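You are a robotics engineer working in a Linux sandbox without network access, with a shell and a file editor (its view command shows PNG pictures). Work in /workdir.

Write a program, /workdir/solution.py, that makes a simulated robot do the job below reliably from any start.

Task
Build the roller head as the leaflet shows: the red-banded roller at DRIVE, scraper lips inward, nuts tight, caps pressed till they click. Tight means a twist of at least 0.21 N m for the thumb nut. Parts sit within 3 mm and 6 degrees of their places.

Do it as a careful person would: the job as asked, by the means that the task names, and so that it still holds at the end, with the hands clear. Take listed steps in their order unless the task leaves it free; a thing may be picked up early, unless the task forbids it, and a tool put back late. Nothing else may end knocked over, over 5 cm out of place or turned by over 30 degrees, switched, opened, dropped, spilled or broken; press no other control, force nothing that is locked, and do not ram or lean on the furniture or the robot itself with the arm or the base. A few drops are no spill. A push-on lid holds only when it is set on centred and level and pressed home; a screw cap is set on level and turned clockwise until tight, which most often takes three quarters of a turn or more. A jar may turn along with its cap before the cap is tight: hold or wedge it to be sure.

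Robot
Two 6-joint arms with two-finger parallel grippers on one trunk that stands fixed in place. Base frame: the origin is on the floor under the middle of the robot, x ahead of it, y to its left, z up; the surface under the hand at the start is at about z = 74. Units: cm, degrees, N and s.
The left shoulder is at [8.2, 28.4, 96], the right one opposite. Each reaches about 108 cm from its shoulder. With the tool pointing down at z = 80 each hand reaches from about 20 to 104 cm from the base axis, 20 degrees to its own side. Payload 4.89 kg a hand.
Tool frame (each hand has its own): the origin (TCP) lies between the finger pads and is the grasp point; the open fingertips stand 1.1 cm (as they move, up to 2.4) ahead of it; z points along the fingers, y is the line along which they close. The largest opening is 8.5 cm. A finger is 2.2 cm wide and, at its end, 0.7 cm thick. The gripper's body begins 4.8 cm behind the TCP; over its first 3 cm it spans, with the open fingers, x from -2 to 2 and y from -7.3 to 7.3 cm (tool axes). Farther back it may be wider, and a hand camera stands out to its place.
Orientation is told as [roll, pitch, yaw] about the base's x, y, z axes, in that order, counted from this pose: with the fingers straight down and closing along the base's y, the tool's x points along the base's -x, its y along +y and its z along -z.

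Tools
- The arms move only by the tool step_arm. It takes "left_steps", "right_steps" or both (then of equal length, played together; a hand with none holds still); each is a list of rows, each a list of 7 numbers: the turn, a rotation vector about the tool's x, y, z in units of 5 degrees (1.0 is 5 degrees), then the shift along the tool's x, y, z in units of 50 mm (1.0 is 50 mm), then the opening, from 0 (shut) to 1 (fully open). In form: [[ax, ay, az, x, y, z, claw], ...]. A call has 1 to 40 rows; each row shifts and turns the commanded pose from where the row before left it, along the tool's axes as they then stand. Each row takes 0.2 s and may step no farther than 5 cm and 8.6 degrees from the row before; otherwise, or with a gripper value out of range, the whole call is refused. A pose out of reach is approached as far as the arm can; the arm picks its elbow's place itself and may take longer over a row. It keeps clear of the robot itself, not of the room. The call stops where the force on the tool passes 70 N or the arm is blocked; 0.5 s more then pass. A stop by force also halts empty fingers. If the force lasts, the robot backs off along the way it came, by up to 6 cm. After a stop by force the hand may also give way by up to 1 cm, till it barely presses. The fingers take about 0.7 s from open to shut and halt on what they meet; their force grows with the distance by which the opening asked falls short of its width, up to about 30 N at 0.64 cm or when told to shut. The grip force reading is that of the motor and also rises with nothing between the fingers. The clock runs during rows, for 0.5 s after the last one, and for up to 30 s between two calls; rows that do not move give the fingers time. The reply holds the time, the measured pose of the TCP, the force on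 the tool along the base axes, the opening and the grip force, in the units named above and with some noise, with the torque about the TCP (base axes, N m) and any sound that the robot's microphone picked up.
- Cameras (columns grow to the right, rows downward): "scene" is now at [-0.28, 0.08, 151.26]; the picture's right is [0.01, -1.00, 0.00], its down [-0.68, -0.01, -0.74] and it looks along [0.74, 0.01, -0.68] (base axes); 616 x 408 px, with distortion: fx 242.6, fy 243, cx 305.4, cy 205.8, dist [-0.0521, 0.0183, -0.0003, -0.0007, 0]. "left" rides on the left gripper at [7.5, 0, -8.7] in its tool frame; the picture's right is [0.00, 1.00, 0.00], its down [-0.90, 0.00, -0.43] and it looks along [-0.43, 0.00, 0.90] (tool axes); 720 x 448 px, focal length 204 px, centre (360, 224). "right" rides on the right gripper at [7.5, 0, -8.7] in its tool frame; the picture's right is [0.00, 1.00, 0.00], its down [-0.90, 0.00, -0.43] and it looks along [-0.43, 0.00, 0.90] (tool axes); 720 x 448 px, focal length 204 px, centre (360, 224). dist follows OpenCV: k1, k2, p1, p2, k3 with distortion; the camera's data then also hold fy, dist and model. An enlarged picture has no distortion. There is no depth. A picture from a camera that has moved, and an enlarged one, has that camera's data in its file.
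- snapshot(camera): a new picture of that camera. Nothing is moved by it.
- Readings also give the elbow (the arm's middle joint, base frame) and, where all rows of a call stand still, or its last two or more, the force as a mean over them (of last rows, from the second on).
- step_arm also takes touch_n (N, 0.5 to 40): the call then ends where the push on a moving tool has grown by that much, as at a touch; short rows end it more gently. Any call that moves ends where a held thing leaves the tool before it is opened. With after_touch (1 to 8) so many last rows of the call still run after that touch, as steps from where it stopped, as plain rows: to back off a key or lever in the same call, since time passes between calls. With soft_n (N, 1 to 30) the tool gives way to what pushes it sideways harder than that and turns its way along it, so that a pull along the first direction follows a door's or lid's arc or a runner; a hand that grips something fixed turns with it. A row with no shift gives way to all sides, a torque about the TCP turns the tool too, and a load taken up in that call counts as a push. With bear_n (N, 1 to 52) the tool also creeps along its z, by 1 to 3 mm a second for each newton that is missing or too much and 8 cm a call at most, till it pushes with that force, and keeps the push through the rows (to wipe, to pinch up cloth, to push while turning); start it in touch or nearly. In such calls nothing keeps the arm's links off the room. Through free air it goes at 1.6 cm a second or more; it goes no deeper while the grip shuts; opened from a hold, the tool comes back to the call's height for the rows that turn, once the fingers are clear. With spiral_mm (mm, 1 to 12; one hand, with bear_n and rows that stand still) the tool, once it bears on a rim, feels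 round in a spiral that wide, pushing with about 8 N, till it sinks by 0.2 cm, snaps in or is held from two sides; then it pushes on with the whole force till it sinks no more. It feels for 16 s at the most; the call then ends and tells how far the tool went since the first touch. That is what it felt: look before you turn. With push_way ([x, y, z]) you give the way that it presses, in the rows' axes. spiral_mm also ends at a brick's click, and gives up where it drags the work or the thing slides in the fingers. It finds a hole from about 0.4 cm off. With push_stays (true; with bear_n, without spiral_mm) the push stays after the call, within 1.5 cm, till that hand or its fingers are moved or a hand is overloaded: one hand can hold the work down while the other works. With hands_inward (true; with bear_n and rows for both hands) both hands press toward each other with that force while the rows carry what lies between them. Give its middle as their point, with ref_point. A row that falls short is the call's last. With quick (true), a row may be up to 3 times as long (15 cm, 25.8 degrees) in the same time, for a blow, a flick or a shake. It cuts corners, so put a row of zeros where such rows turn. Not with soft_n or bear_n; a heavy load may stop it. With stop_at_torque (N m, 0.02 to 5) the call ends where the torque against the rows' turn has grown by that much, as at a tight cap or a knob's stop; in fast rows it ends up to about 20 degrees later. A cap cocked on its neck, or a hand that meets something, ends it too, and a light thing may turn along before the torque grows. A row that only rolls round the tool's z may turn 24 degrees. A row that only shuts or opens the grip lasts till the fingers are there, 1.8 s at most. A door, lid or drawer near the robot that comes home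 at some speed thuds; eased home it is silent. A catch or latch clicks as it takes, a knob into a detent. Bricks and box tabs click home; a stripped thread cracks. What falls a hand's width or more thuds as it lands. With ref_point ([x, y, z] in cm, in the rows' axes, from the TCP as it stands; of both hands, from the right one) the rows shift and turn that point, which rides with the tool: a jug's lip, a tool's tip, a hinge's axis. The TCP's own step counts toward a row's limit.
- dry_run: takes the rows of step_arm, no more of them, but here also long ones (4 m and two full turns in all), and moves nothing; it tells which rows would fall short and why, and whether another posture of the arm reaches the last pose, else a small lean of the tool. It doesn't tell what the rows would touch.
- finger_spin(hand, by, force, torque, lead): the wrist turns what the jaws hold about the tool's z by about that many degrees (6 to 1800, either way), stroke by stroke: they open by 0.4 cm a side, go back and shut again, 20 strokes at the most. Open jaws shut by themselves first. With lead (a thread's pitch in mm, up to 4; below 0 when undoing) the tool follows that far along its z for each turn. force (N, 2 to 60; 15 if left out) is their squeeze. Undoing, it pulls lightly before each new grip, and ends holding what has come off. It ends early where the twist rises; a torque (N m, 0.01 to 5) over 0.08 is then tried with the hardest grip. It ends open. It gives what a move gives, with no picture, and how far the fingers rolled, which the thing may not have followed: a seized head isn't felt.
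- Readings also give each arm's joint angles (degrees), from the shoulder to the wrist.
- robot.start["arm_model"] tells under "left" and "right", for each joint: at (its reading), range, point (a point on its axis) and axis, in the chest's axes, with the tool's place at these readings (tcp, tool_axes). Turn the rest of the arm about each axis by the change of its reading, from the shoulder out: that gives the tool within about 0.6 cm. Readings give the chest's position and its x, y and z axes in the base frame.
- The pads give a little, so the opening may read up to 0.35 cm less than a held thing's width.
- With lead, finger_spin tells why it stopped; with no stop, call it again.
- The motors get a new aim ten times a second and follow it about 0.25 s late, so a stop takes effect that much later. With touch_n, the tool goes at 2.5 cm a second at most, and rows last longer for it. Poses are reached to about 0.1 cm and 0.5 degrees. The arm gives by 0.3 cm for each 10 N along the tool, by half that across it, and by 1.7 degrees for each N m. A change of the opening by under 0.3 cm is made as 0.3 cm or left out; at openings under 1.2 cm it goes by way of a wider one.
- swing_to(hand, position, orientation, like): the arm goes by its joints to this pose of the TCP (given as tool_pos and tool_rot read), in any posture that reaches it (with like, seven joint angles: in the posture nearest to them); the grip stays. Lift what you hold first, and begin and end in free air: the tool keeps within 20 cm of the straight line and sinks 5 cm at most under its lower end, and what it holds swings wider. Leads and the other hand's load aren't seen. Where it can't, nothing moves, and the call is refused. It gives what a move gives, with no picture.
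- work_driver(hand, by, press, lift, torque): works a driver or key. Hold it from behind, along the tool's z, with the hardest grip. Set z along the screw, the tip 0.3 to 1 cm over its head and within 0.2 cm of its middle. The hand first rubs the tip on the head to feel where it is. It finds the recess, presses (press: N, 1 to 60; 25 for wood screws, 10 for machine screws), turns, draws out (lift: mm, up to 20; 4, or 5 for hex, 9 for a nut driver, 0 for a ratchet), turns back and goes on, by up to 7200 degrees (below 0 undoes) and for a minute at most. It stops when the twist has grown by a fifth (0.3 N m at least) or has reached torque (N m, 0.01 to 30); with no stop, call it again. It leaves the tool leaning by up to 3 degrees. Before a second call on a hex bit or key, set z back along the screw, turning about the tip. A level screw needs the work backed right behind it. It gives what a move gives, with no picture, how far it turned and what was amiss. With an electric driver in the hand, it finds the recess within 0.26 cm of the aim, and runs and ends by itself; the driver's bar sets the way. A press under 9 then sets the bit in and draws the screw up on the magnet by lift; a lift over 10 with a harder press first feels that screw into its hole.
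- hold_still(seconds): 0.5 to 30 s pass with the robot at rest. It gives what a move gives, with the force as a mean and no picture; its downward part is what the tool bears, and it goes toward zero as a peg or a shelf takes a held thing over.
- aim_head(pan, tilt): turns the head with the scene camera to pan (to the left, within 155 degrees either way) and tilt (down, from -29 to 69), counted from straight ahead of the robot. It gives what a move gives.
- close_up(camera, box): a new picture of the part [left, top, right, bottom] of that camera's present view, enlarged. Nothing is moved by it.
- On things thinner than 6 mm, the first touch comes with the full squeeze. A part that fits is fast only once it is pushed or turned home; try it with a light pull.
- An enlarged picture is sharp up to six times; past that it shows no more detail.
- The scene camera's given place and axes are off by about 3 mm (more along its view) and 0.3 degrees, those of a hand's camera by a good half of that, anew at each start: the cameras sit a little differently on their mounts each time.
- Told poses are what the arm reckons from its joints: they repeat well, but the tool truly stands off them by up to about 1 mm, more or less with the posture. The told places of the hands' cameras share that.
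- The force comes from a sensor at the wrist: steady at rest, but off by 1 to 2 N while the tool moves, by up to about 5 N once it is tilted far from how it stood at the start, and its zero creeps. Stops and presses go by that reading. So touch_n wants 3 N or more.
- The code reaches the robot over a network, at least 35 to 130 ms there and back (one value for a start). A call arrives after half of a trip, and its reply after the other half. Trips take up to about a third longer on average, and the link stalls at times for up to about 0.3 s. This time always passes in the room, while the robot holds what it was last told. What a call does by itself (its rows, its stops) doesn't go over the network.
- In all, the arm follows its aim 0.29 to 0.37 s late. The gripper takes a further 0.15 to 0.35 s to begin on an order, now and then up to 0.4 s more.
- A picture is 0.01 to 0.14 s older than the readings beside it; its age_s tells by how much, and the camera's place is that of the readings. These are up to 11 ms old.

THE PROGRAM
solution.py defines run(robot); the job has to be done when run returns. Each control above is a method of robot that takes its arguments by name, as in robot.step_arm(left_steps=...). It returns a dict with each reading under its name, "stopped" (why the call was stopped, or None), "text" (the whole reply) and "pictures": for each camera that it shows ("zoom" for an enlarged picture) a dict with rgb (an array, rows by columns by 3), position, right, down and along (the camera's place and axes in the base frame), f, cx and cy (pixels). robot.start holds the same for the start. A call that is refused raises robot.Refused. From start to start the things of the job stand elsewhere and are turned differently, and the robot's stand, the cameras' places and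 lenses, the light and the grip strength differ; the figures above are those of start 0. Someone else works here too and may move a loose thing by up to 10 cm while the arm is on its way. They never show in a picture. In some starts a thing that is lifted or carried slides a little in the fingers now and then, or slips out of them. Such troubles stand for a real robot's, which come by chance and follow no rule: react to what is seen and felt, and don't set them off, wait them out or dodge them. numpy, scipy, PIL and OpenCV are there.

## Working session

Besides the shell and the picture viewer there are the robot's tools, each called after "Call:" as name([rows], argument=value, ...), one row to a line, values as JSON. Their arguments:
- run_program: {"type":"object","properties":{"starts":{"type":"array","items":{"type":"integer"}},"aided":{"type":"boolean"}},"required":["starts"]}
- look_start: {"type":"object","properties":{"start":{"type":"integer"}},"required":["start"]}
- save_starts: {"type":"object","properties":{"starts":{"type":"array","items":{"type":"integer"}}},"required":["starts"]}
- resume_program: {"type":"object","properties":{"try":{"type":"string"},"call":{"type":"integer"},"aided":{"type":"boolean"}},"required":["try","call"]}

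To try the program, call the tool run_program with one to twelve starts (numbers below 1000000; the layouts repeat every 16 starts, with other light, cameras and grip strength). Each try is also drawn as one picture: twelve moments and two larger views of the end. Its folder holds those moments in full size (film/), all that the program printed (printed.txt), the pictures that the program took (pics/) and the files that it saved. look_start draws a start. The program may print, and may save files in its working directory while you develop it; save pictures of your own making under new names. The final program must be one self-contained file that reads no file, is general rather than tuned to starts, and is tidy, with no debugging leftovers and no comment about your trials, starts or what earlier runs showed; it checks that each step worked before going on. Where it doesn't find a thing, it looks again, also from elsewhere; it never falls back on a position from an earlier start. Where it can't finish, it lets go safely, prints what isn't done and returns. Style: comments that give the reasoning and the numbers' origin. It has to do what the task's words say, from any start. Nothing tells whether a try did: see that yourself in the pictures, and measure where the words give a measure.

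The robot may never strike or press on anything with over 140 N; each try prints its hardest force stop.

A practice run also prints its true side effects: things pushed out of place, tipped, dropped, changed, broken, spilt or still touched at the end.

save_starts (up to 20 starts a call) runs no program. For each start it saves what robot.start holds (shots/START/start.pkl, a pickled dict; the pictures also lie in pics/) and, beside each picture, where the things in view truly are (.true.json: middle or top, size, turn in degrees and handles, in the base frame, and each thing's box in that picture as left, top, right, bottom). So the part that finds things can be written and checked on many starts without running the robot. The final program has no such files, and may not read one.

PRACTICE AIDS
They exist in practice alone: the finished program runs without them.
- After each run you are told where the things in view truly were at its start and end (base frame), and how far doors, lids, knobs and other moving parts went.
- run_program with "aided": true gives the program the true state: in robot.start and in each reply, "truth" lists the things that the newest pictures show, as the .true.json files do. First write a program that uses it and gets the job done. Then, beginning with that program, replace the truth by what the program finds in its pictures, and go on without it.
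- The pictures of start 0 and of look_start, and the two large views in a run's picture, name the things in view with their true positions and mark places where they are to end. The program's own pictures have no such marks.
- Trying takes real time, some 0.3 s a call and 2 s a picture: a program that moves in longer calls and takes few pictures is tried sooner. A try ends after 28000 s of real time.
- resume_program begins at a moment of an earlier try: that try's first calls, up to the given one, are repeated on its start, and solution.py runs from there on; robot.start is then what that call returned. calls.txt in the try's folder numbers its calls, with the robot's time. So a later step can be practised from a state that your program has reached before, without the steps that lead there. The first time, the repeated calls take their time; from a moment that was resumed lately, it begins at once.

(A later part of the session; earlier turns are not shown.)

```bash
cd /workdir && ls && ls dev && cat dev/build.sh && sed -n 1400,1420p solution.py && grep -n "__repr__" -B4 -A6 src/j_find.py
```

```text
__pycache__
dev
pics
runs
shots
solution.py
src
start0
a.png
b.png
benches
build.sh
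d1.txt
d2.txt
dimfit.py
dimfit2.py
dims.py
dims2.py
drop.py
dry.py
dry_after.txt
dry_before.txt
ed.py
env.py
exp.py
f.sh
fr.py
g.sh
l_plan_new.py
lay.png
lay.py
lg.sh
mkb.py
mont.py
pb.py
rec.py
resume.txt
s.sh
src_c4
src_c5
src_c6
src_c7
src_c8
st.py
st2.py
st3.py
st4.py
st5.py
t.py
t1.py
t2.py
t3.py
t4.py
t5.py
t6.py
tf.py
th.py
tm.py
tp.py
why.py
x.py
x1.py
x2.py
x3.py
x4.py
x5.py
x6.py
xlib.py
#!/bin/bash
# build.sh final | build.sh [extra files after src, e.g. experiments]
cd /workdir
if [ "$1" = final ]; then cat src/*.py | grep -v -e '^ *LOG(' -e '# DEV$' > solution.py
else cat src/*.py "$@" dev/rec.py > solution.py; fi
python -m py_compile solution.py && wc -l solution.py
        fit = Fit(kind.shape, guess, [view], slack, belief)
        if kind.twins and fit.score > 0.25:
            poses = [fit.pose] + [fit.pose @ twin for twin in kind.twins]
            # A twin that would have to stand on its head in the table is no rival.
            floor = apply(fit.pose, kind.hull)[:, 2].min() - 1
            best = max((pose for pose in poses if apply(pose, kind.hull)[:, 2].min() > floor),
                       key=lambda pose: view.agreement(kind.shape, pose))
            if best is not fit.pose:
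                fit = Fit(kind.shape, best, [view], 2 / view.scale(best[:3, 3]), belief)
        super().__init__(kind, kind.upright(fit.pose), score=fit.score)
        self.share, self.worth, self.colour = fit.share, view.agreement(kind.shape, fit.pose), 1.0



class Finder:
    """Looks for things in one picture: from the head, or from a hand that is near some focus."""

    def __init__(self, view, bench, focus=None):
        self.view, self.bench, self.own = view, bench, list(view.blockers)
        self.focus, self.near = focus, focus is not None
        self.tint = functools.lru_cache(None)(lambda colour, table=tints(view.rgb): table[colour]())
51-                fit = Fit(kind.shape, best, [view], 2 / view.scale(best[:3, 3]), belief)
52-        super().__init__(kind, kind.upright(fit.pose), score=fit.score)
53-        self.share, self.worth, self.colour = fit.share, view.agreement(kind.shape, fit.pose), 1.0
54-
55:    def __repr__(self):  # DEV
56-        return f"{self.kind.name} {self.middle} tilt {self.tilt:.0f} yaw {bearing(self.pose[:3, 0]):.0f} score {self.score:.2f} share {self.share:.2f} colour {self.colour:.2f} worth {self.worth:.1f}"  # DEV
57-
58-
59-class Finder:
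60-    """Looks for things in one picture: from the head, or from a hand that is near some focus."""
61-
```

```bash
cd /workdir && sed -i '54s/^$/    # DEV/' src/j_find.py && sed -n 52,58p src/j_find.py && dev/build.sh final && sed -n 1408,1416p solution.py && grep -n -A2 '^$' solution.py | awk 'BEGIN{p=-5;c=0} /^[0-9]+:$/{n=$0+0; if(n==p+1){c++}else{c=1}; p=n; if(c>=3)print n}' && dev/build.sh && cat dev/s.sh dev/g.sh dev/f.sh; df -h /workdir | tail -1; du -sh runs
```

```text
        super().__init__(kind, kind.upright(fit.pose), score=fit.score)
        self.share, self.worth, self.colour = fit.share, view.agreement(kind.shape, fit.pose), 1.0
    # DEV
    def __repr__(self):  # DEV
        return f"{self.kind.name} {self.middle} tilt {self.tilt:.0f} yaw {bearing(self.pose[:3, 0]):.0f} score {self.score:.2f} share {self.share:.2f} colour {self.colour:.2f} worth {self.worth:.1f}"  # DEV


2857 solution.py
                fit = Fit(kind.shape, best, [view], 2 / view.scale(best[:3, 3]), belief)
        super().__init__(kind, kind.upright(fit.pose), score=fit.score)
        self.share, self.worth, self.colour = fit.share, view.agreement(kind.shape, fit.pose), 1.0


class Finder:
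    """Looks for things in one picture: from the head, or from a hand that is near some focus."""

    def __init__(self, view, bench, focus=None):
2939 solution.py
#!/bin/bash
# s.sh RUNGLOB...: troubles and notable events (P=extra grep pattern)
for d in "$@"; do for r in $(ls -d /workdir/runs/$d*); do echo "== $(basename $r) $(tail -1 $r/log.txt | cut -d']' -f1)"; grep -h -E "TROUBLE|FORCED|DRAG|SEARCH [1-9]|regrasp|MOVE .* None${P:+|$P}" $r/log.txt | sed -E 's/ t[0-9]+ c[0-9]+\]/]/; s/ +/ /g; s/\[ /[/g; s/ \]/]/g; s/np.float64\(([0-9]\.[0-9]{0,2})[0-9]*\)/\1/g; s/([0-9]\.[0-9])[0-9]+/\1/g; s/TROUBLE/!/; s/ out of the fingers//; s/FORCED //; s/ from \[[^]]*\]//; s/Traceback.*//; s/ at the (.)[A-Z]* end/-\1/' | cut -c1-100 | uniq -f1 -c | sed -E 's/^ +1 //; s/^ +/x/' | head -${N:-24} | paste -sd';' ; done; done
#!/bin/bash
# g.sh RUN A B [width] [max lines]: log lines without the chatter
/workdir/dev/f.sh $1 $2 $3 ${4:-140} | grep -v -E 'settle|review|\] red [-0-9]|^\[[0-9]+\] *$|CHECKPOINT' | sed -E 's/np.float64\(([0-9]\.[0-9]{0,2})[0-9]*\)/\1/g; s/measure /m /; s/score /s/; s/ share / h/' | head -${5:-40}
#!/bin/bash
# f.sh RUN A B [width]: log lines of calls A..B
awk -v a=$2 -v b=$3 '{n=substr($1,2)+0; if(n>=a&&n<=b)print}' $(ls -d /workdir/runs/$1* | head -1)/log.txt | sed -E 's/ t[0-9]+ c[0-9]+\]/]/; s/ +/ /g; s/\[ /[/g; s/ \]/]/g; s/ mm\/deg//; s/ share 1.00//; s/ tilt 0 yaw 0//' | cut -c1-${4:-170}
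/dev/vda        252G   14G   68G  17% /
13G	runs
```

View /workdir/start0/pics/000_scene.png

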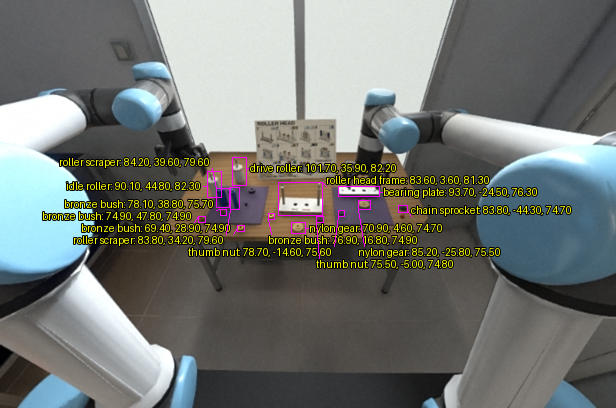

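Call:
run_program(starts=[208,209,210,211,212,213,214,215], aided=true)

```text
start 208: the program ran to its end; ended at 1432 s after 821 calls; force stops 0; side effects: none; picture: runs/026_start208/film.png
truly, at the start (base frame, cm): roller head frame middle [83.6, 3.6, 81.3], turned -92.0 degrees; bronze bush middle [74.9, 47.8, 74.9], turned -94.0 degrees; bronze bush middle [76.9, 16.8, 74.9], turned -173.0 degrees; bronze bush middle [78.1, 38.8, 75.7], turned 80.0 degrees; bronze bush middle [69.4, 28.9, 74.9], turned -98.0 degrees; idle roller middle [90.1, 44.8, 82.3], turned 27.0 degrees; roller scraper middle [84.2, 39.6, 79.6], turned -90.0 degrees; nylon gear middle [70.9, 4.6, 74.7], turned 125.0 degrees; drive roller middle [101.7, 35.9, 82.2], turned 124.0 degrees; roller scraper middle [83.8, 34.2, 79.6], turned 28.0 degrees; nylon gear middle [85.2, -25.8, 75.5], turned -80.0 degrees; bearing plate middle [93.7, -24.5, 76.3], turned -90.0 degrees; chain sprocket middle [83.8, -44.3, 74.7], turned 35.0 degrees; thumb nut middle [78.7, -14.6, 75.6], turned -32.0 degrees; green shaft cap middle [68.8, -24.3, 74.7], turned 66.0 degrees; thumb nut middle [75.5, -5.0, 74.8], turned 2.0 degrees
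truly, at the end (base frame, cm): roller head frame middle [83.6, 3.6, 81.3], turned -92.0 degrees; bronze bush middle [83.4, 1.0, 87.1], turned 159.0 degrees; bronze bush middle [83.7, 6.2, 76.1], turned 154.0 degrees; bronze bush middle [83.7, 6.2, 87.1], turned 122.0 degrees; bronze bush middle [83.5, 1.1, 76.1], turned -130.0 degrees; idle roller middle [83.7, 6.2, 82.9], turned -48.0 degrees; roller scraper middle [83.3, -3.5, 81.0], turned 88.0 degrees; nylon gear middle [83.7, 6.2, 88.7], turned 42.0 degrees; drive roller middle [83.5, 1.1, 83.6], turned 103.0 degrees; roller scraper middle [83.9, 10.8, 81.0], turned -92.0 degrees; nylon gear middle [83.5, 1.0, 88.7], turned 10.0 degrees; bearing plate middle [83.5, 3.6, 86.7], turned -92.0 degrees; chain sprocket middle [83.5, 1.0, 90.1], turned 103.0 degrees; thumb nut middle [83.2, -4.4, 88.0], turned -60.0 degrees; green shaft cap middle [83.7, 6.2, 90.2], turned 34.0 degrees; thumb nut middle [83.9, 11.6, 88.0], turned -41.0 degrees
Setback: the fingers missed the sprocket.
The roller head is built.

start 209: the program ran to its end; ended at 1496 s after 816 calls; force stops 0; side effects: none; picture: runs/026_start209/film.png
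truly, at the start (base frame, cm): roller head frame middle [77.1, -2.5, 81.3], turned -168.0 degrees; bronze bush middle [68.7, 46.4, 74.9], turned 46.0 degrees; bronze bush middle [88.2, 44.3, 74.9], turned 21.0 degrees; bronze bush middle [85.1, 49.7, 74.9], turned -127.0 degrees; bronze bush middle [83.8, 18.6, 75.7], turned -75.0 degrees; idle roller middle [92.6, 45.1, 76.7], turned -14.0 degrees; roller scraper middle [78.6, 34.9, 79.6], turned 79.0 degrees; nylon gear middle [102.5, -34.0, 74.7], turned 97.0 degrees; drive roller middle [98.7, 27.7, 82.2], turned 30.0 degrees; roller scraper middle [80.0, 22.6, 79.6], turned -92.0 degrees; nylon gear middle [78.7, -30.0, 75.5], turned -90.0 degrees; bearing plate middle [88.7, -29.5, 76.3], turned -90.0 degrees; chain sprocket middle [64.4, -39.7, 74.7], turned -51.0 degrees; thumb nut middle [75.1, -12.7, 74.8], turned 138.0 degrees; green shaft cap middle [71.9, -29.3, 75.5], turned -45.0 degrees; thumb nut middle [65.8, -28.3, 74.8], turned 56.0 degrees
truly, at the end (base frame, cm): roller head frame middle [77.1, -2.5, 81.3], turned -168.0 degrees; bronze bush middle [79.7, -2.0, 76.1], turned -2.0 degrees; bronze bush middle [74.6, -3.0, 87.1], turned -14.0 degrees; bronze bush middle [74.6, -3.0, 76.1], turned -51.0 degrees; idle roller middle [79.7, -2.0, 82.9], turned -78.0 degrees; roller scraper middle [84.1, -1.1, 81.0], turned -169.0 degrees; nylon gear middle [74.6, -3.0, 88.7], turned 91.0 degrees; drive roller middle [74.6, -3.0, 83.6], turned 2.0 degrees; roller scraper middle [70.2, -3.9, 81.0], turned 12.0 degrees; nylon gear middle [79.7, -2.0, 88.7], turned -78.0 degrees; bearing plate middle [77.1, -2.5, 86.7], turned 12.0 degrees; chain sprocket middle [74.6, -3.0, 90.1], turned 2.0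 degrees; thumb nut middle [69.3, -4.1, 88.0], turned 95.0 degrees; green shaft cap middle [79.7, -2.0, 90.2], turned -34.0 degrees; thumb nut middle [84.9, -0.9, 88.0], turned 87.0 degrees; red shaft cap middle [74.6, -3.0, 91.6], turned -86.0 degrees
The roller head is built.

start 210: the program ran to its end; ended at 1291 s after 733 calls; force stops 0; side effects: none; picture: runs/026_start210/film.png
truly, at the start (base frame, cm): roller head frame middle [76.6, 0.1, 81.3], turned 151.0 degrees; bronze bush middle [77.2, 37.0, 75.7], turned -96.0 degrees; bronze bush middle [98.4, 30.7, 74.9], turned -111.0 degrees; bronze bush middle [76.4, 21.1, 75.7], turned -143.0 degrees; bronze bush middle [64.2, 32.9, 74.9], turned 7.0 degrees; idle roller middle [95.7, 41.6, 81.5], turned -109.0 degrees; roller scraper middle [79.3, 44.4, 78.8], turned 22.0 degrees; nylon gear middle [89.3, -51.1, 74.7], turned 154.0 degrees; drive roller middle [97.2, 15.6, 76.5], turned -173.0 degrees; roller scraper middle [75.7, 31.3, 79.6], turned 89.0 degrees; nylon gear middle [78.2, -34.4, 75.5], turned -11.0 degrees; bearing plate middle [88.7, -29.5, 76.3], turned -90.0 degrees; chain sprocket middle [69.5, -40.0, 75.5], turned 9.0 degrees; thumb nut middle [72.8, -12.2, 74.8], turned 37.0 degrees; green shaft cap middle [64.0, -30.7, 74.7], turned 102.0 degrees; thumb nut middle [62.6, -22.7, 74.8], turned -53.0 degrees
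truly, at the end (base frame, cm): roller head frame middle [76.6, 0.1, 81.3], turned 151.0 degrees; bronze bush middle [74.3, 1.3, 87.1], turned -93.0 degrees; bronze bush middle [78.9, -1.2, 87.1], turned -135.0 degrees; bronze bush middle [74.3, 1.3, 76.1], turned 171.0 degrees; bronze bush middle [78.9, -1.2, 76.1], turned 24.0 degrees; idle roller middle [78.9, -1.2, 82.9], turned -149.0 degrees; roller scraper middle [82.8, -3.3, 81.0], turned 152.0 degrees; nylon gear middle [74.3, 1.3, 88.7], turned -167.0 degrees; drive roller middle [74.3, 1.3, 83.6], turned -171.0 degrees; roller scraper middle [70.3, 3.5, 81.0], turned -28.0 degrees; nylon gear middle [78.9, -1.2, 88.7], turned -59.0 degrees; bearing plate middle [76.6, 0.0, 86.7], turned -28.0 degrees; chain sprocket middle [74.3, 1.3, 90.1], turned 8.0 degrees; thumb nut middle [69.6, 3.9, 88.0], turned 11.0 degrees; green shaft cap middle [78.9, -1.2, 90.2], turned 89.0 degrees; thumb nut middle [83.6, -3.7, 88.0], turned -64.0 degrees
The roller head is built.

start 211: the program ran to its end; ended at 1418 s after 775 calls; force stops 0; side effects: none; picture: runs/026_start211/film.png
truly, at the start (base frame, cm): roller head frame middle [80.7, -12.8, 81.3], turned -176.0 degrees; bronze bush middle [64.3, -1.0, 74.9], turned 52.0 degrees; bronze bush middle [76.2, 5.5, 75.7], turned -68.0 degrees; bronze bush middle [73.1, 18.9, 75.7], turned 120.0 degrees; bronze bush middle [80.3, 32.2, 74.9], turned 101.0 degrees; idle roller middle [97.4, 16.9, 81.5], turned 180.0 degrees; roller scraper middle [85.4, 28.5, 79.6], turned -78.0 degrees; nylon gear middle [92.5, -24.2, 75.1], turned 115.0 degrees; drive roller middle [93.0, -7.0, 76.5], turned -166.0 degrees; roller scraper middle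 [84.5, 13.1, 79.6], turned 113.0 degrees; nylon gear middle [81.0, -40.9, 75.5], turned -75.0 degrees; bearing plate middle [88.7, -39.5, 76.3], turned -90.0 degrees; chain sprocket middle [83.9, -55.3, 74.7], turned 160.0 degrees; thumb nut middle [65.3, -21.4, 74.8], turned 174.0 degrees; green shaft cap middle [73.5, -41.1, 75.5], turned 18.0 degrees; thumb nut middle [64.5, -32.2, 74.8], turned -66.0 degrees
truly, at the end (base frame, cm): roller head frame middle [80.7, -12.8, 81.3], turned -176.0 degrees; bronze bush middle [83.3, -12.6, 76.1], turned 70.0 degrees; bronze bush middle [78.1, -12.9, 76.1], turned -65.0 degrees; bronze bush middle [83.3, -12.6, 87.1], turned 93.0 degrees; idle roller middle [83.3, -12.6, 82.9], turned 169.0 degrees; roller scraper middle [87.8, -12.3, 81.0], turned -176.0 degrees; nylon gear middle [83.3, -12.6, 88.7], turned 79.0 degrees; drive roller middle [78.1, -12.9, 83.6], turned 49.0 degrees; roller scraper middle [73.6, -13.2, 81.0], turned 4.0 degrees; nylon gear middle [78.1, -12.9, 88.7], turned -39.0 degrees; bearing plate middle [80.7, -12.7, 86.7], turned 4.0 degrees; chain sprocket middle [78.1, -12.9, 90.1], turned -131.0 degrees; thumb nut middle [72.7, -13.3, 88.0], turned 171.0 degrees; green shaft cap middle [83.3, -12.5, 90.3], turned 37.0 degrees; thumb nut middle [88.7, -12.3, 88.0], turned -59.0 degrees; red shaft cap middle [78.1, -12.9, 91.6], turned -99.0 degrees
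Setback: the gear is no longer where it was.
The roller head is built.

start 212: the program ran to its end; ended at 1411 s after 879 calls; force stops 0; side effects: none; picture: runs/026_start212/film.png
truly, at the start (base frame, cm): roller head frame middle [82.3, -7.7, 81.3], turned 0.0 degrees; bronze bush middle [67.2, -5.7, 74.9], turned 14.0 degrees; bronze bush middle [66.2, 0.8, 74.9], turned 10.0 degrees; bronze bush middle [89.2, 2.9, 74.9], turned 155.0 degrees; bronze bush middle [86.9, 30.9, 75.7], turned -68.0 degrees; idle roller middle [96.8, 20.7, 81.5], turned -135.0 degrees; roller scraper middle [78.5, 28.9, 79.6], turned -113.0 degrees; nylon gear middle [85.7, -18.2, 74.7], turned 115.0 degrees; drive roller middle [89.2, 13.5, 83.2], turned -90.0 degrees; roller scraper middle [81.1, 13.4, 79.6], turned 128.0 degrees; nylon gear middle [78.7, -40.0, 75.5], turned -90.0 degrees; bearing plate middle [88.7, -39.5, 76.3], turned -90.0 degrees; chain sprocket middle [67.6, -18.4, 74.7], turned 58.0 degrees; thumb nut middle [63.4, -26.4, 74.8], turned -128.0 degrees; green shaft cap middle [68.3, -45.6, 75.5], turned -73.0 degrees; thumb nut middle [64.4, -38.8, 74.8], turned -113.0 degrees
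truly, at the end (base frame, cm): roller head frame middle [82.3, -7.7, 81.3], turned 0.0 degrees; bronze bush middle [79.7, -7.7, 76.1], turned 15.0 degrees; bronze bush middle [84.9, -7.7, 76.1], turned 27.0 degrees; bronze bush middle [79.7, -7.7, 87.1], turned -177.0 degrees; bronze bush middle [84.9, -7.7, 87.1], turned -98.0 degrees; idle roller middle [79.7, -7.7, 82.9], turned -151.0 degrees; roller scraper middle [89.4, -7.6, 81.0], turned 179.0 degrees; nylon gear middle [79.7, -7.7, 88.7], turned 119.0 degrees; drive roller middle [84.9, -7.7, 83.6], turned -104.0 degrees; roller scraper middle [75.1, -7.7, 81.0], turned 0.0 degrees; nylon gear middle [84.9, -7.7, 88.7], turned -108.0 degrees; bearing plate middle [82.2, -7.7, 86.7], turned 0.0 degrees; chain sprocket middle [84.9, -7.7, 90.1], turned 76.0 degrees; thumb nut middle [74.3, -7.8, 88.0], turned -139.0 degrees; green shaft cap middle [79.7, -7.7, 90.2], turned -44.0 degrees; thumb nut middle [90.3, -7.6, 88.0], turned -92.0 degrees
The roller head is built.

start 213: the program ran to its end; ended at 1394 s after 790 calls; force stops 0; side effects: none; picture: runs/026_start213/film.png
truly, at the start (base frame, cm): roller head frame middle [79.0, 8.8, 81.3], turned 73.0 degrees; bronze bush middle [70.7, 56.6, 74.9], turned -60.0 degrees; bronze bush middle [92.6, 14.0, 74.9], turned -142.0 degrees; bronze bush middle [67.4, 19.2, 74.9], turned 8.0 degrees; idle roller middle [92.8, 47.5, 82.3], turned -90.0 degrees; roller scraper middle [83.0, 47.4, 79.6], turned -84.0 degrees; nylon gear middle [92.6, -0.9, 74.7], turned -80.0 degrees; drive roller middle [101.4, 38.9, 76.5], turned -65.0 degrees; roller scraper middle [76.5, 43.1, 79.6], turned 23.0 degrees; nylon gear middle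 [80.9, -22.1, 75.5], turned -92.0 degrees; bearing plate middle [90.9, -22.0, 76.3], turned -92.0 degrees; chain sprocket middle [82.6, -32.3, 75.5], turned 104.0 degrees; thumb nut middle [65.0, -7.3, 74.8], turned -170.0 degrees; green shaft cap middle [74.4, -22.4, 75.5], turned 0.0 degrees; thumb nut middle [70.2, -18.7, 75.6], turned 162.0 degrees; red shaft cap middle [75.0, -33.2, 75.5], turned 169.0 degrees
truly, at the end (base frame, cm): roller head frame middle [79.0, 8.8, 81.3], turned 73.0 degrees; bronze bush middle [79.8, 11.3, 87.1], turned -107.0 degrees; bronze bush middle [79.8, 11.3, 76.1], turned -159.0 degrees; bronze bush middle [78.2, 6.3, 76.1], turned 10.0 degrees; idle roller middle [78.2, 6.3, 82.9], turned -107.0 degrees; roller scraper middle [81.1, 15.6, 81.0], turned -107.0 degrees; nylon gear middle [78.2, 6.3, 88.7], turned -18.0 degrees; drive roller middle [79.8, 11.3, 83.6], turned -122.0 degrees; roller scraper middle [77.0, 2.0, 81.0], turned 73.0 degrees; nylon gear middle [79.8, 11.3, 88.7], turned -30.0 degrees; bearing plate middle [79.1, 8.8, 86.7], turned -107.0 degrees; chain sprocket middle [79.8, 11.3, 90.1], turned 148.0 degrees; thumb nut middle [76.7, 1.1, 88.0], turned 175.0 degrees; green shaft cap middle [78.2, 6.3, 90.2], turned 25.0 degrees; thumb nut middle [81.3, 16.5, 88.0], turned 122.0 degrees; red shaft cap middle [79.8, 11.3, 91.6], turned 110.0 degrees
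The roller head is built.

start 214: the program ran to its end; ended at 2181 s after 1354 calls; force stops 0; side effects: none; picture: runs/026_start214/film.png
truly, at the start (base frame, cm): roller head frame middle [90.1, -8.2, 81.3], turned -59.0 degrees; bronze bush middle [98.0, 38.4, 74.9], turned 14.0 degrees; bronze bush middle [69.1, 12.1, 74.9], turned 22.0 degrees; bronze bush middle [70.5, 19.9, 74.9], turned 93.0 degrees; idle roller middle [94.2, 29.0, 82.5], turned -90.0 degrees; roller scraper middle [82.6, 36.4, 79.6], turned 59.0 degrees; nylon gear middle [74.9, 2.9, 74.7], turned -130.0 degrees; drive roller middle [103.6, 25.8, 82.2], turned -93.0 degrees; roller scraper middle [84.2, 18.6, 79.6], turned -90.0 degrees; nylon gear middle [84.7, -31.5, 75.5], turned 33.0 degrees; bearing plate middle [93.7, -34.5, 76.3], turned -90.0 degrees; chain sprocket middle [86.7, -49.7, 74.7], turned 90.0 degrees; thumb nut middle [74.7, -8.7, 74.8], turned 98.0 degrees; green shaft cap middle [76.3, -37.2, 75.5], turned -169.0 degrees; thumb nut middle [76.9, -28.1, 75.6], turned -48.0 degrees; red shaft cap middle [69.1, -44.8, 74.7], turned -155.0 degrees
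truly, at the end (base frame, cm): roller head frame middle [90.1, -8.2, 81.3], turned -59.0 degrees; bronze bush middle [88.7, -5.9, 87.1], turned -60.0 degrees; bronze bush middle [91.4, -10.4, 76.1], turned 12.0 degrees; bronze bush middle [88.8, -5.9, 76.1], turned 140.0 degrees; idle roller middle [88.7, -5.9, 82.9], turned -120.0 degrees; roller scraper middle [93.7, -14.3, 81.0], turned 120.0 degrees; nylon gear middle [88.7, -5.9, 88.7], turned 150.0 degrees; drive roller middle [91.5, -10.4, 83.6], turned -120.0 degrees; roller scraper middle [86.5, -2.1, 81.0], turned -59.0 degrees; nylon gear middle [91.5, -10.4, 88.7], turned -30.0 degrees; bearing plate middle [90.1, -8.2, 86.7], turned -59.0 degrees; chain sprocket middle [91.5, -10.4, 90.1], turned 150.0 degrees; thumb nut middle [86.0, -1.3, 88.0], turned 105.0 degrees; green shaft cap middle [76.3, -37.2, 75.5], turned -169.0 degrees; thumb nut middle [94.2, -15.1, 88.0], turned -29.0 degrees; red shaft cap middle [91.4, -10.4, 91.7], turned -126.0 degrees
Setback: the red cap at the DRIVE end did not go home.
Setback: the red cap at the DRIVE end did not go home.
Setback: the red cap at the DRIVE end did not go home.
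Setback: the red cap at the DRIVE end did not go home.
Setback: the red cap at the DRIVE end did not go home.
Setback: the red cap at the DRIVE end did not go home.
Setback: the red cap at the DRIVE end did not go home.
Setback: the red cap at the DRIVE end did not go home.
Setback: the red cap at the DRIVE end did not go home.
Setback: the red cap at the DRIVE end did not go home.
Setback: the red cap at the DRIVE end did not go home.
Setback: the red cap at the DRIVE end did not go home.
Setback: the red cap at the DRIVE end did not go home.
Setback: the red cap at the DRIVE end did not go home.
Setback: the red cap at the DRIVE end did not go home.
Setback: the red cap at the DRIVE end did not go home.
Not done: red cap at the DRIVE end, green cap at the IDLE end.

start 215: the program ran to its end; ended at 1375 s after 763 calls; force stops 0; side effects: none; picture: runs/026_start215/film.png
truly, at the start (base frame, cm): roller head frame middle [81.7, -3.8, 81.3], turned -89.0 degrees; bronze bush middle [64.2, 13.2, 74.9], turned 39.0 degrees; bronze bush middle [96.0, 3.4, 74.9], turned 83.0 degrees; bronze bush middle [66.4, 35.9, 74.9], turned -36.0 degrees; bronze bush middle [65.3, 24.1, 74.9], turned 87.0 degrees; idle roller middle [106.9, 39.3, 76.5], turned -58.0 degrees; roller scraper middle [86.3, 34.7, 79.6], turned 83.0 degrees; nylon gear middle [69.7, 0.9, 74.7], turned 116.0 degrees; drive roller middle [101.7, 30.1, 76.5], turned 20.0 degrees; roller scraper middle [78.7, 27.7, 79.6], turned -143.0 degrees; nylon gear middle [79.1, -37.7, 75.5], turned -88.0 degrees; bearing plate middle [89.1, -36.9, 76.3], turned -88.0 degrees; chain sprocket middle [71.1, -51.3, 75.3], turned -26.0 degrees; thumb nut middle [68.5, -10.1, 74.8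], turned -179.0 degrees; green shaft cap middle [62.0, -31.1, 74.7], turned 75.0 degrees; thumb nut middle [70.5, -34.7, 75.6], turned -88.0 degrees
truly, at the end (base frame, cm): roller head frame middle [81.7, -3.8, 81.3], turned -89.0 degrees; bronze bush middle [81.6, -1.2, 76.1], turned 41.0 degrees; bronze bush middle [81.7, -6.4, 76.1], turned 84.0 degrees; bronze bush middle [81.6, -1.2, 87.1], turned -126.0 degrees; bronze bush middle [81.7, -6.4, 87.1], turned 58.0 degrees; idle roller middle [81.6, -1.2, 82.9], turned -45.0 degrees; roller scraper middle [81.8, -10.9, 81.0], turned 90.0 degrees; nylon gear middle [81.6, -1.2, 88.7], turned 135.0 degrees; drive roller middle [81.7, -6.4, 83.6], turned -140.0 degrees; roller scraper middle [81.6, 3.3, 81.0], turned -89.0 degrees; nylon gear middle [81.7, -6.4, 88.7], turned 36.0 degrees; bearing plate middle [81.7, -3.8, 86.7], turned 91.0 degrees; chain sprocket middle [81.7, -6.4, 90.1], turned 40.0 degrees; thumb nut middle [81.6, 4.2, 88.0], turned 174.0 degrees; green shaft cap middle [81.6, -1.2, 90.2], turned 165.0 degrees; thumb nut middle [81.8, -11.8, 88.0], turned -97.0 degrees
Setback: the bush is no longer where it was.
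The roller head is built.
```

```bash
cd /workdir && dev/s.sh 026 && grep -n "red cap" runs/026_start214/log.txt | head -20 | cut -c1-200
```

```text
== 026_start208 [821 t1432 c55
[700] ! the fingers missed the sprocket 
== 026_start209 [816 t1496 c149
[126] MOVE idle roller left None 13.9 lean 39;[693] SEARCH 1;[708] SEARCH 2
== 026_start210 [733 t1291 c62

== 026_start211 [775 t1418 c66
[92] MOVE drive roller right None 2.2 lean 12;[207] MOVE scraper left None 0.3 lean 0;[644] ! the gear is no longer where it was 
== 026_start212 [879 t1411 c59

== 026_start213 [790 t1394 c63
[103] MOVE drive roller left None 2.7 lean 10
== 026_start214 [1354 t2181 c101
[177] MOVE scraper left None 0.3 lean 0;x16 [1016] ! the red cap-D did not go home 
== 026_start215 [763 t1375 c89
[36] ! the bush is no longer where it was ;[139] MOVE idle roller left None 3.8 lean 24
60:[12 t8 c11]     red cap [ 68.6  -44.31  74.65] tilt 0 yaw 0 score 0.80 share 1.00 colour 0.93 worth 6.8 red cap [ 68.6  -44.31  74.65] tilt 0 yaw 0 score 0.80 share 1.00 colour 0.93 worth 6.8 red c
538:[975 t1560 c79] PLAN red cap right red cap at the DRIVE end 2.3 lean 10
539:[978 t1566 c79]     review red cap [ 69.12 -44.83  74.66] tilt 0 yaw 0 score 0.86 share 1.00 colour 0.94 worth 7.5 moved [ 0.1  -0.31  0.02]
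542:[979 t1567 c79] MOVE red cap right red cap at the DRIVE end 2.2 lean 10
543:[982 t1570 c79]     review red cap [ 69.13 -44.8   74.65] tilt 0 yaw 0 score 0.84 share 1.00 colour 0.90 worth 7.4 moved [ 0.01  0.03 -0.01]
544:[983 t1570 c79]     measure red cap score 0.82 share 1.00 mm/deg [ 0.57 -0.18 -0.88 -0.17 -0.61  0.  ]
549:[991 t1582 c79]     measure red cap score 0.77 share 0.70 mm/deg [ 0.09 -0.74 -0.01 -0.01 -0.28  0.  ]
550:[993 t1587 c80]     measure red cap score 0.75 share 0.70 mm/deg [ 0.11  0.02 -0.12 -0.06  0.02 -0.  ]
554:[997 t1589 c80]     measure red cap score 0.79 share 0.70 mm/deg [ 0.03 -0.01 -0.01 -0.07 -0.06  0.  ]
561:[1007 t1604 c80]     measure red cap score 0.85 share 1.00 mm/deg [-0.07  0.1   2.77  0.15 -0.61  0.  ]
562:[1007 t1604 c80]   seat red cap at the DRIVE end [-0.07  0.1   2.77] False
567:[1016 t1622 c80]     measure red cap score 0.86 share 1.00 mm/deg [-0.17  0.29  2.81  0.09  0.09  0.  ]
568:[1016 t1622 c80]   seat red cap at the DRIVE end [-0.17  0.29  2.81] False
569:[1016 t1622 c80] TROUBLE the red cap at the DRIVE end did not go home 
571:[1025 t1627 c81]     review red cap [ 91.49 -10.49  91.62] tilt 1 yaw 31 score 0.63 share 1.00 colour 0.81 worth 4.0 moved [-0.03 -0.09 -0.03]
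580:[1039 t1660 c82]     measure red cap score 0.88 share 1.00 mm/deg [ 0.17 -0.02  2.29 -0.01  0.01 -0.  ]
581:[1039 t1660 c82]   seat red cap at the DRIVE end [ 0.17 -0.02  2.29] False
582:[1039 t1660 c82] TROUBLE the red cap at the DRIVE end did not go home 
591:[1061 t1692 c83]     measure red cap score 0.88 share 1.00 mm/deg [-0.26  0.15  2.25 -0.02  0.07  0.  ]
592:[1061 t1692 c83]   seat red cap at the DRIVE end [-0.26  0.15  2.25] False
```

```bash
cd /workdir && cat src/m_seats.py
```

```text
# ---------------------------------------------------------------------------
# The leaflet
# ---------------------------------------------------------------------------

class Seat:
    """Where a part belongs: its underside at x and z in the frame, entered from above top."""

    HOVER = 1.2  # how far over its guide a part is lined up

    def __init__(self, bench, kind, x, z, top, yaw=0.0):
        self.bench, self.kind, self.x, self.z, self.yaw = bench, kind, x, z, yaw
        self.depth, self.rise = top - z, top - z + self.HOVER
        # These kinds, once on their guides, slide so far down by themselves if the fingers lack room.
        self.drops = {SCRAPER: (0, 2.6), PLATE: (0, 1.0), **dict.fromkeys(CAPS, (0, 0.6))}.get(kind, (0,))
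        self.twists = {NUT: (-32, -64), GEAR: (-12, 12)}.get(kind, ())  # to start the thread, or to mesh
        self.part, self.clicked, self.done = None, False, False

    @property
    def name(self):
        return self.kind.name + (f" at the {'DRIVE' if self.x > 0 else 'IDLE'} end" if self.x else "")

    @property
    def shaft(self):
        """The roller whose upper end this part goes onto, if any."""
        if abs(self.x) == AXLE and self.z >= SHOULDER:
            return self.bench.all(DRIVE if self.x > 0 else IDLE)[0]
        return None

    def holds(self, thing):
        """Whether a loose part has fallen into this seat, the right way round."""
        pose = self.pose()
        off = thing.pose[:3, 3] - pose[:3, 3]
        return (thing.kind is self.kind and thing.kind not in (GEAR, SPROCKET) and thing.inspected
                and np.linalg.norm(off[:2]) < 0.25 and off[2] < min(self.depth, 1.0)
                and gap(following(thing.kind, thing.pose, pose), np.eye(4))[1] < 5)

    def vacate(self):
        self.part.built, self.part = False, None

    def pose(self):
        if self.shaft:
            return self.shaft.pose @ shift(0, 0, self.z - ROLLER_FOOT)
        return self.bench.frame.pose @ shift(self.x, 0, self.z) @ turn(Z, self.yaw)


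def leaflet(bench):
    """The leaflet's steps 2 to 10, each a list of seats that may be filled in any order."""
    seat = functools.partial(Seat, bench)
    rollers = {AXLE: DRIVE, -AXLE: IDLE}
    pins = {x: ROLLER_FOOT + kind.height for x, kind in rollers.items()}
    squares = ROLLER_FOOT + SQUARE_FOOT
    return [[seat(BUSH, x, BASE_TOP - 1, BASE_TOP) for x in rollers],
            [seat(kind, x, ROLLER_FOOT, BASE_TOP + 0.8) for x, kind in rollers.items()],
            [seat(SCRAPER, x, BASE_TOP, STUD_TOP, yaw) for x, yaw in ((POST, 180), (-POST, 0))],
            [seat(PLATE, 0, SHOULDER, pins[AXLE])],
            [seat(BUSH, x, SHOULDER, pins[x]) for x in rollers],
            [seat(NUT, x, PLATE_TOP, STUD_TOP) for x in (POST, -POST)],
            # The drive shaft's square is the longer, which leaves room to turn its gear into mesh.
            [seat(GEAR, -AXLE, squares, pins[-AXLE])],
            [seat(GEAR, AXLE, squares, pins[AXLE])],
            [seat(SPROCKET, AXLE, squares + 1.4, pins[AXLE])],
            [seat(RED_CAP, AXLE, pins[AXLE] - 1, pins[AXLE])],
            [seat(GREEN_CAP, -AXLE, pins[-AXLE] - 1, pins[-AXLE])]]
```

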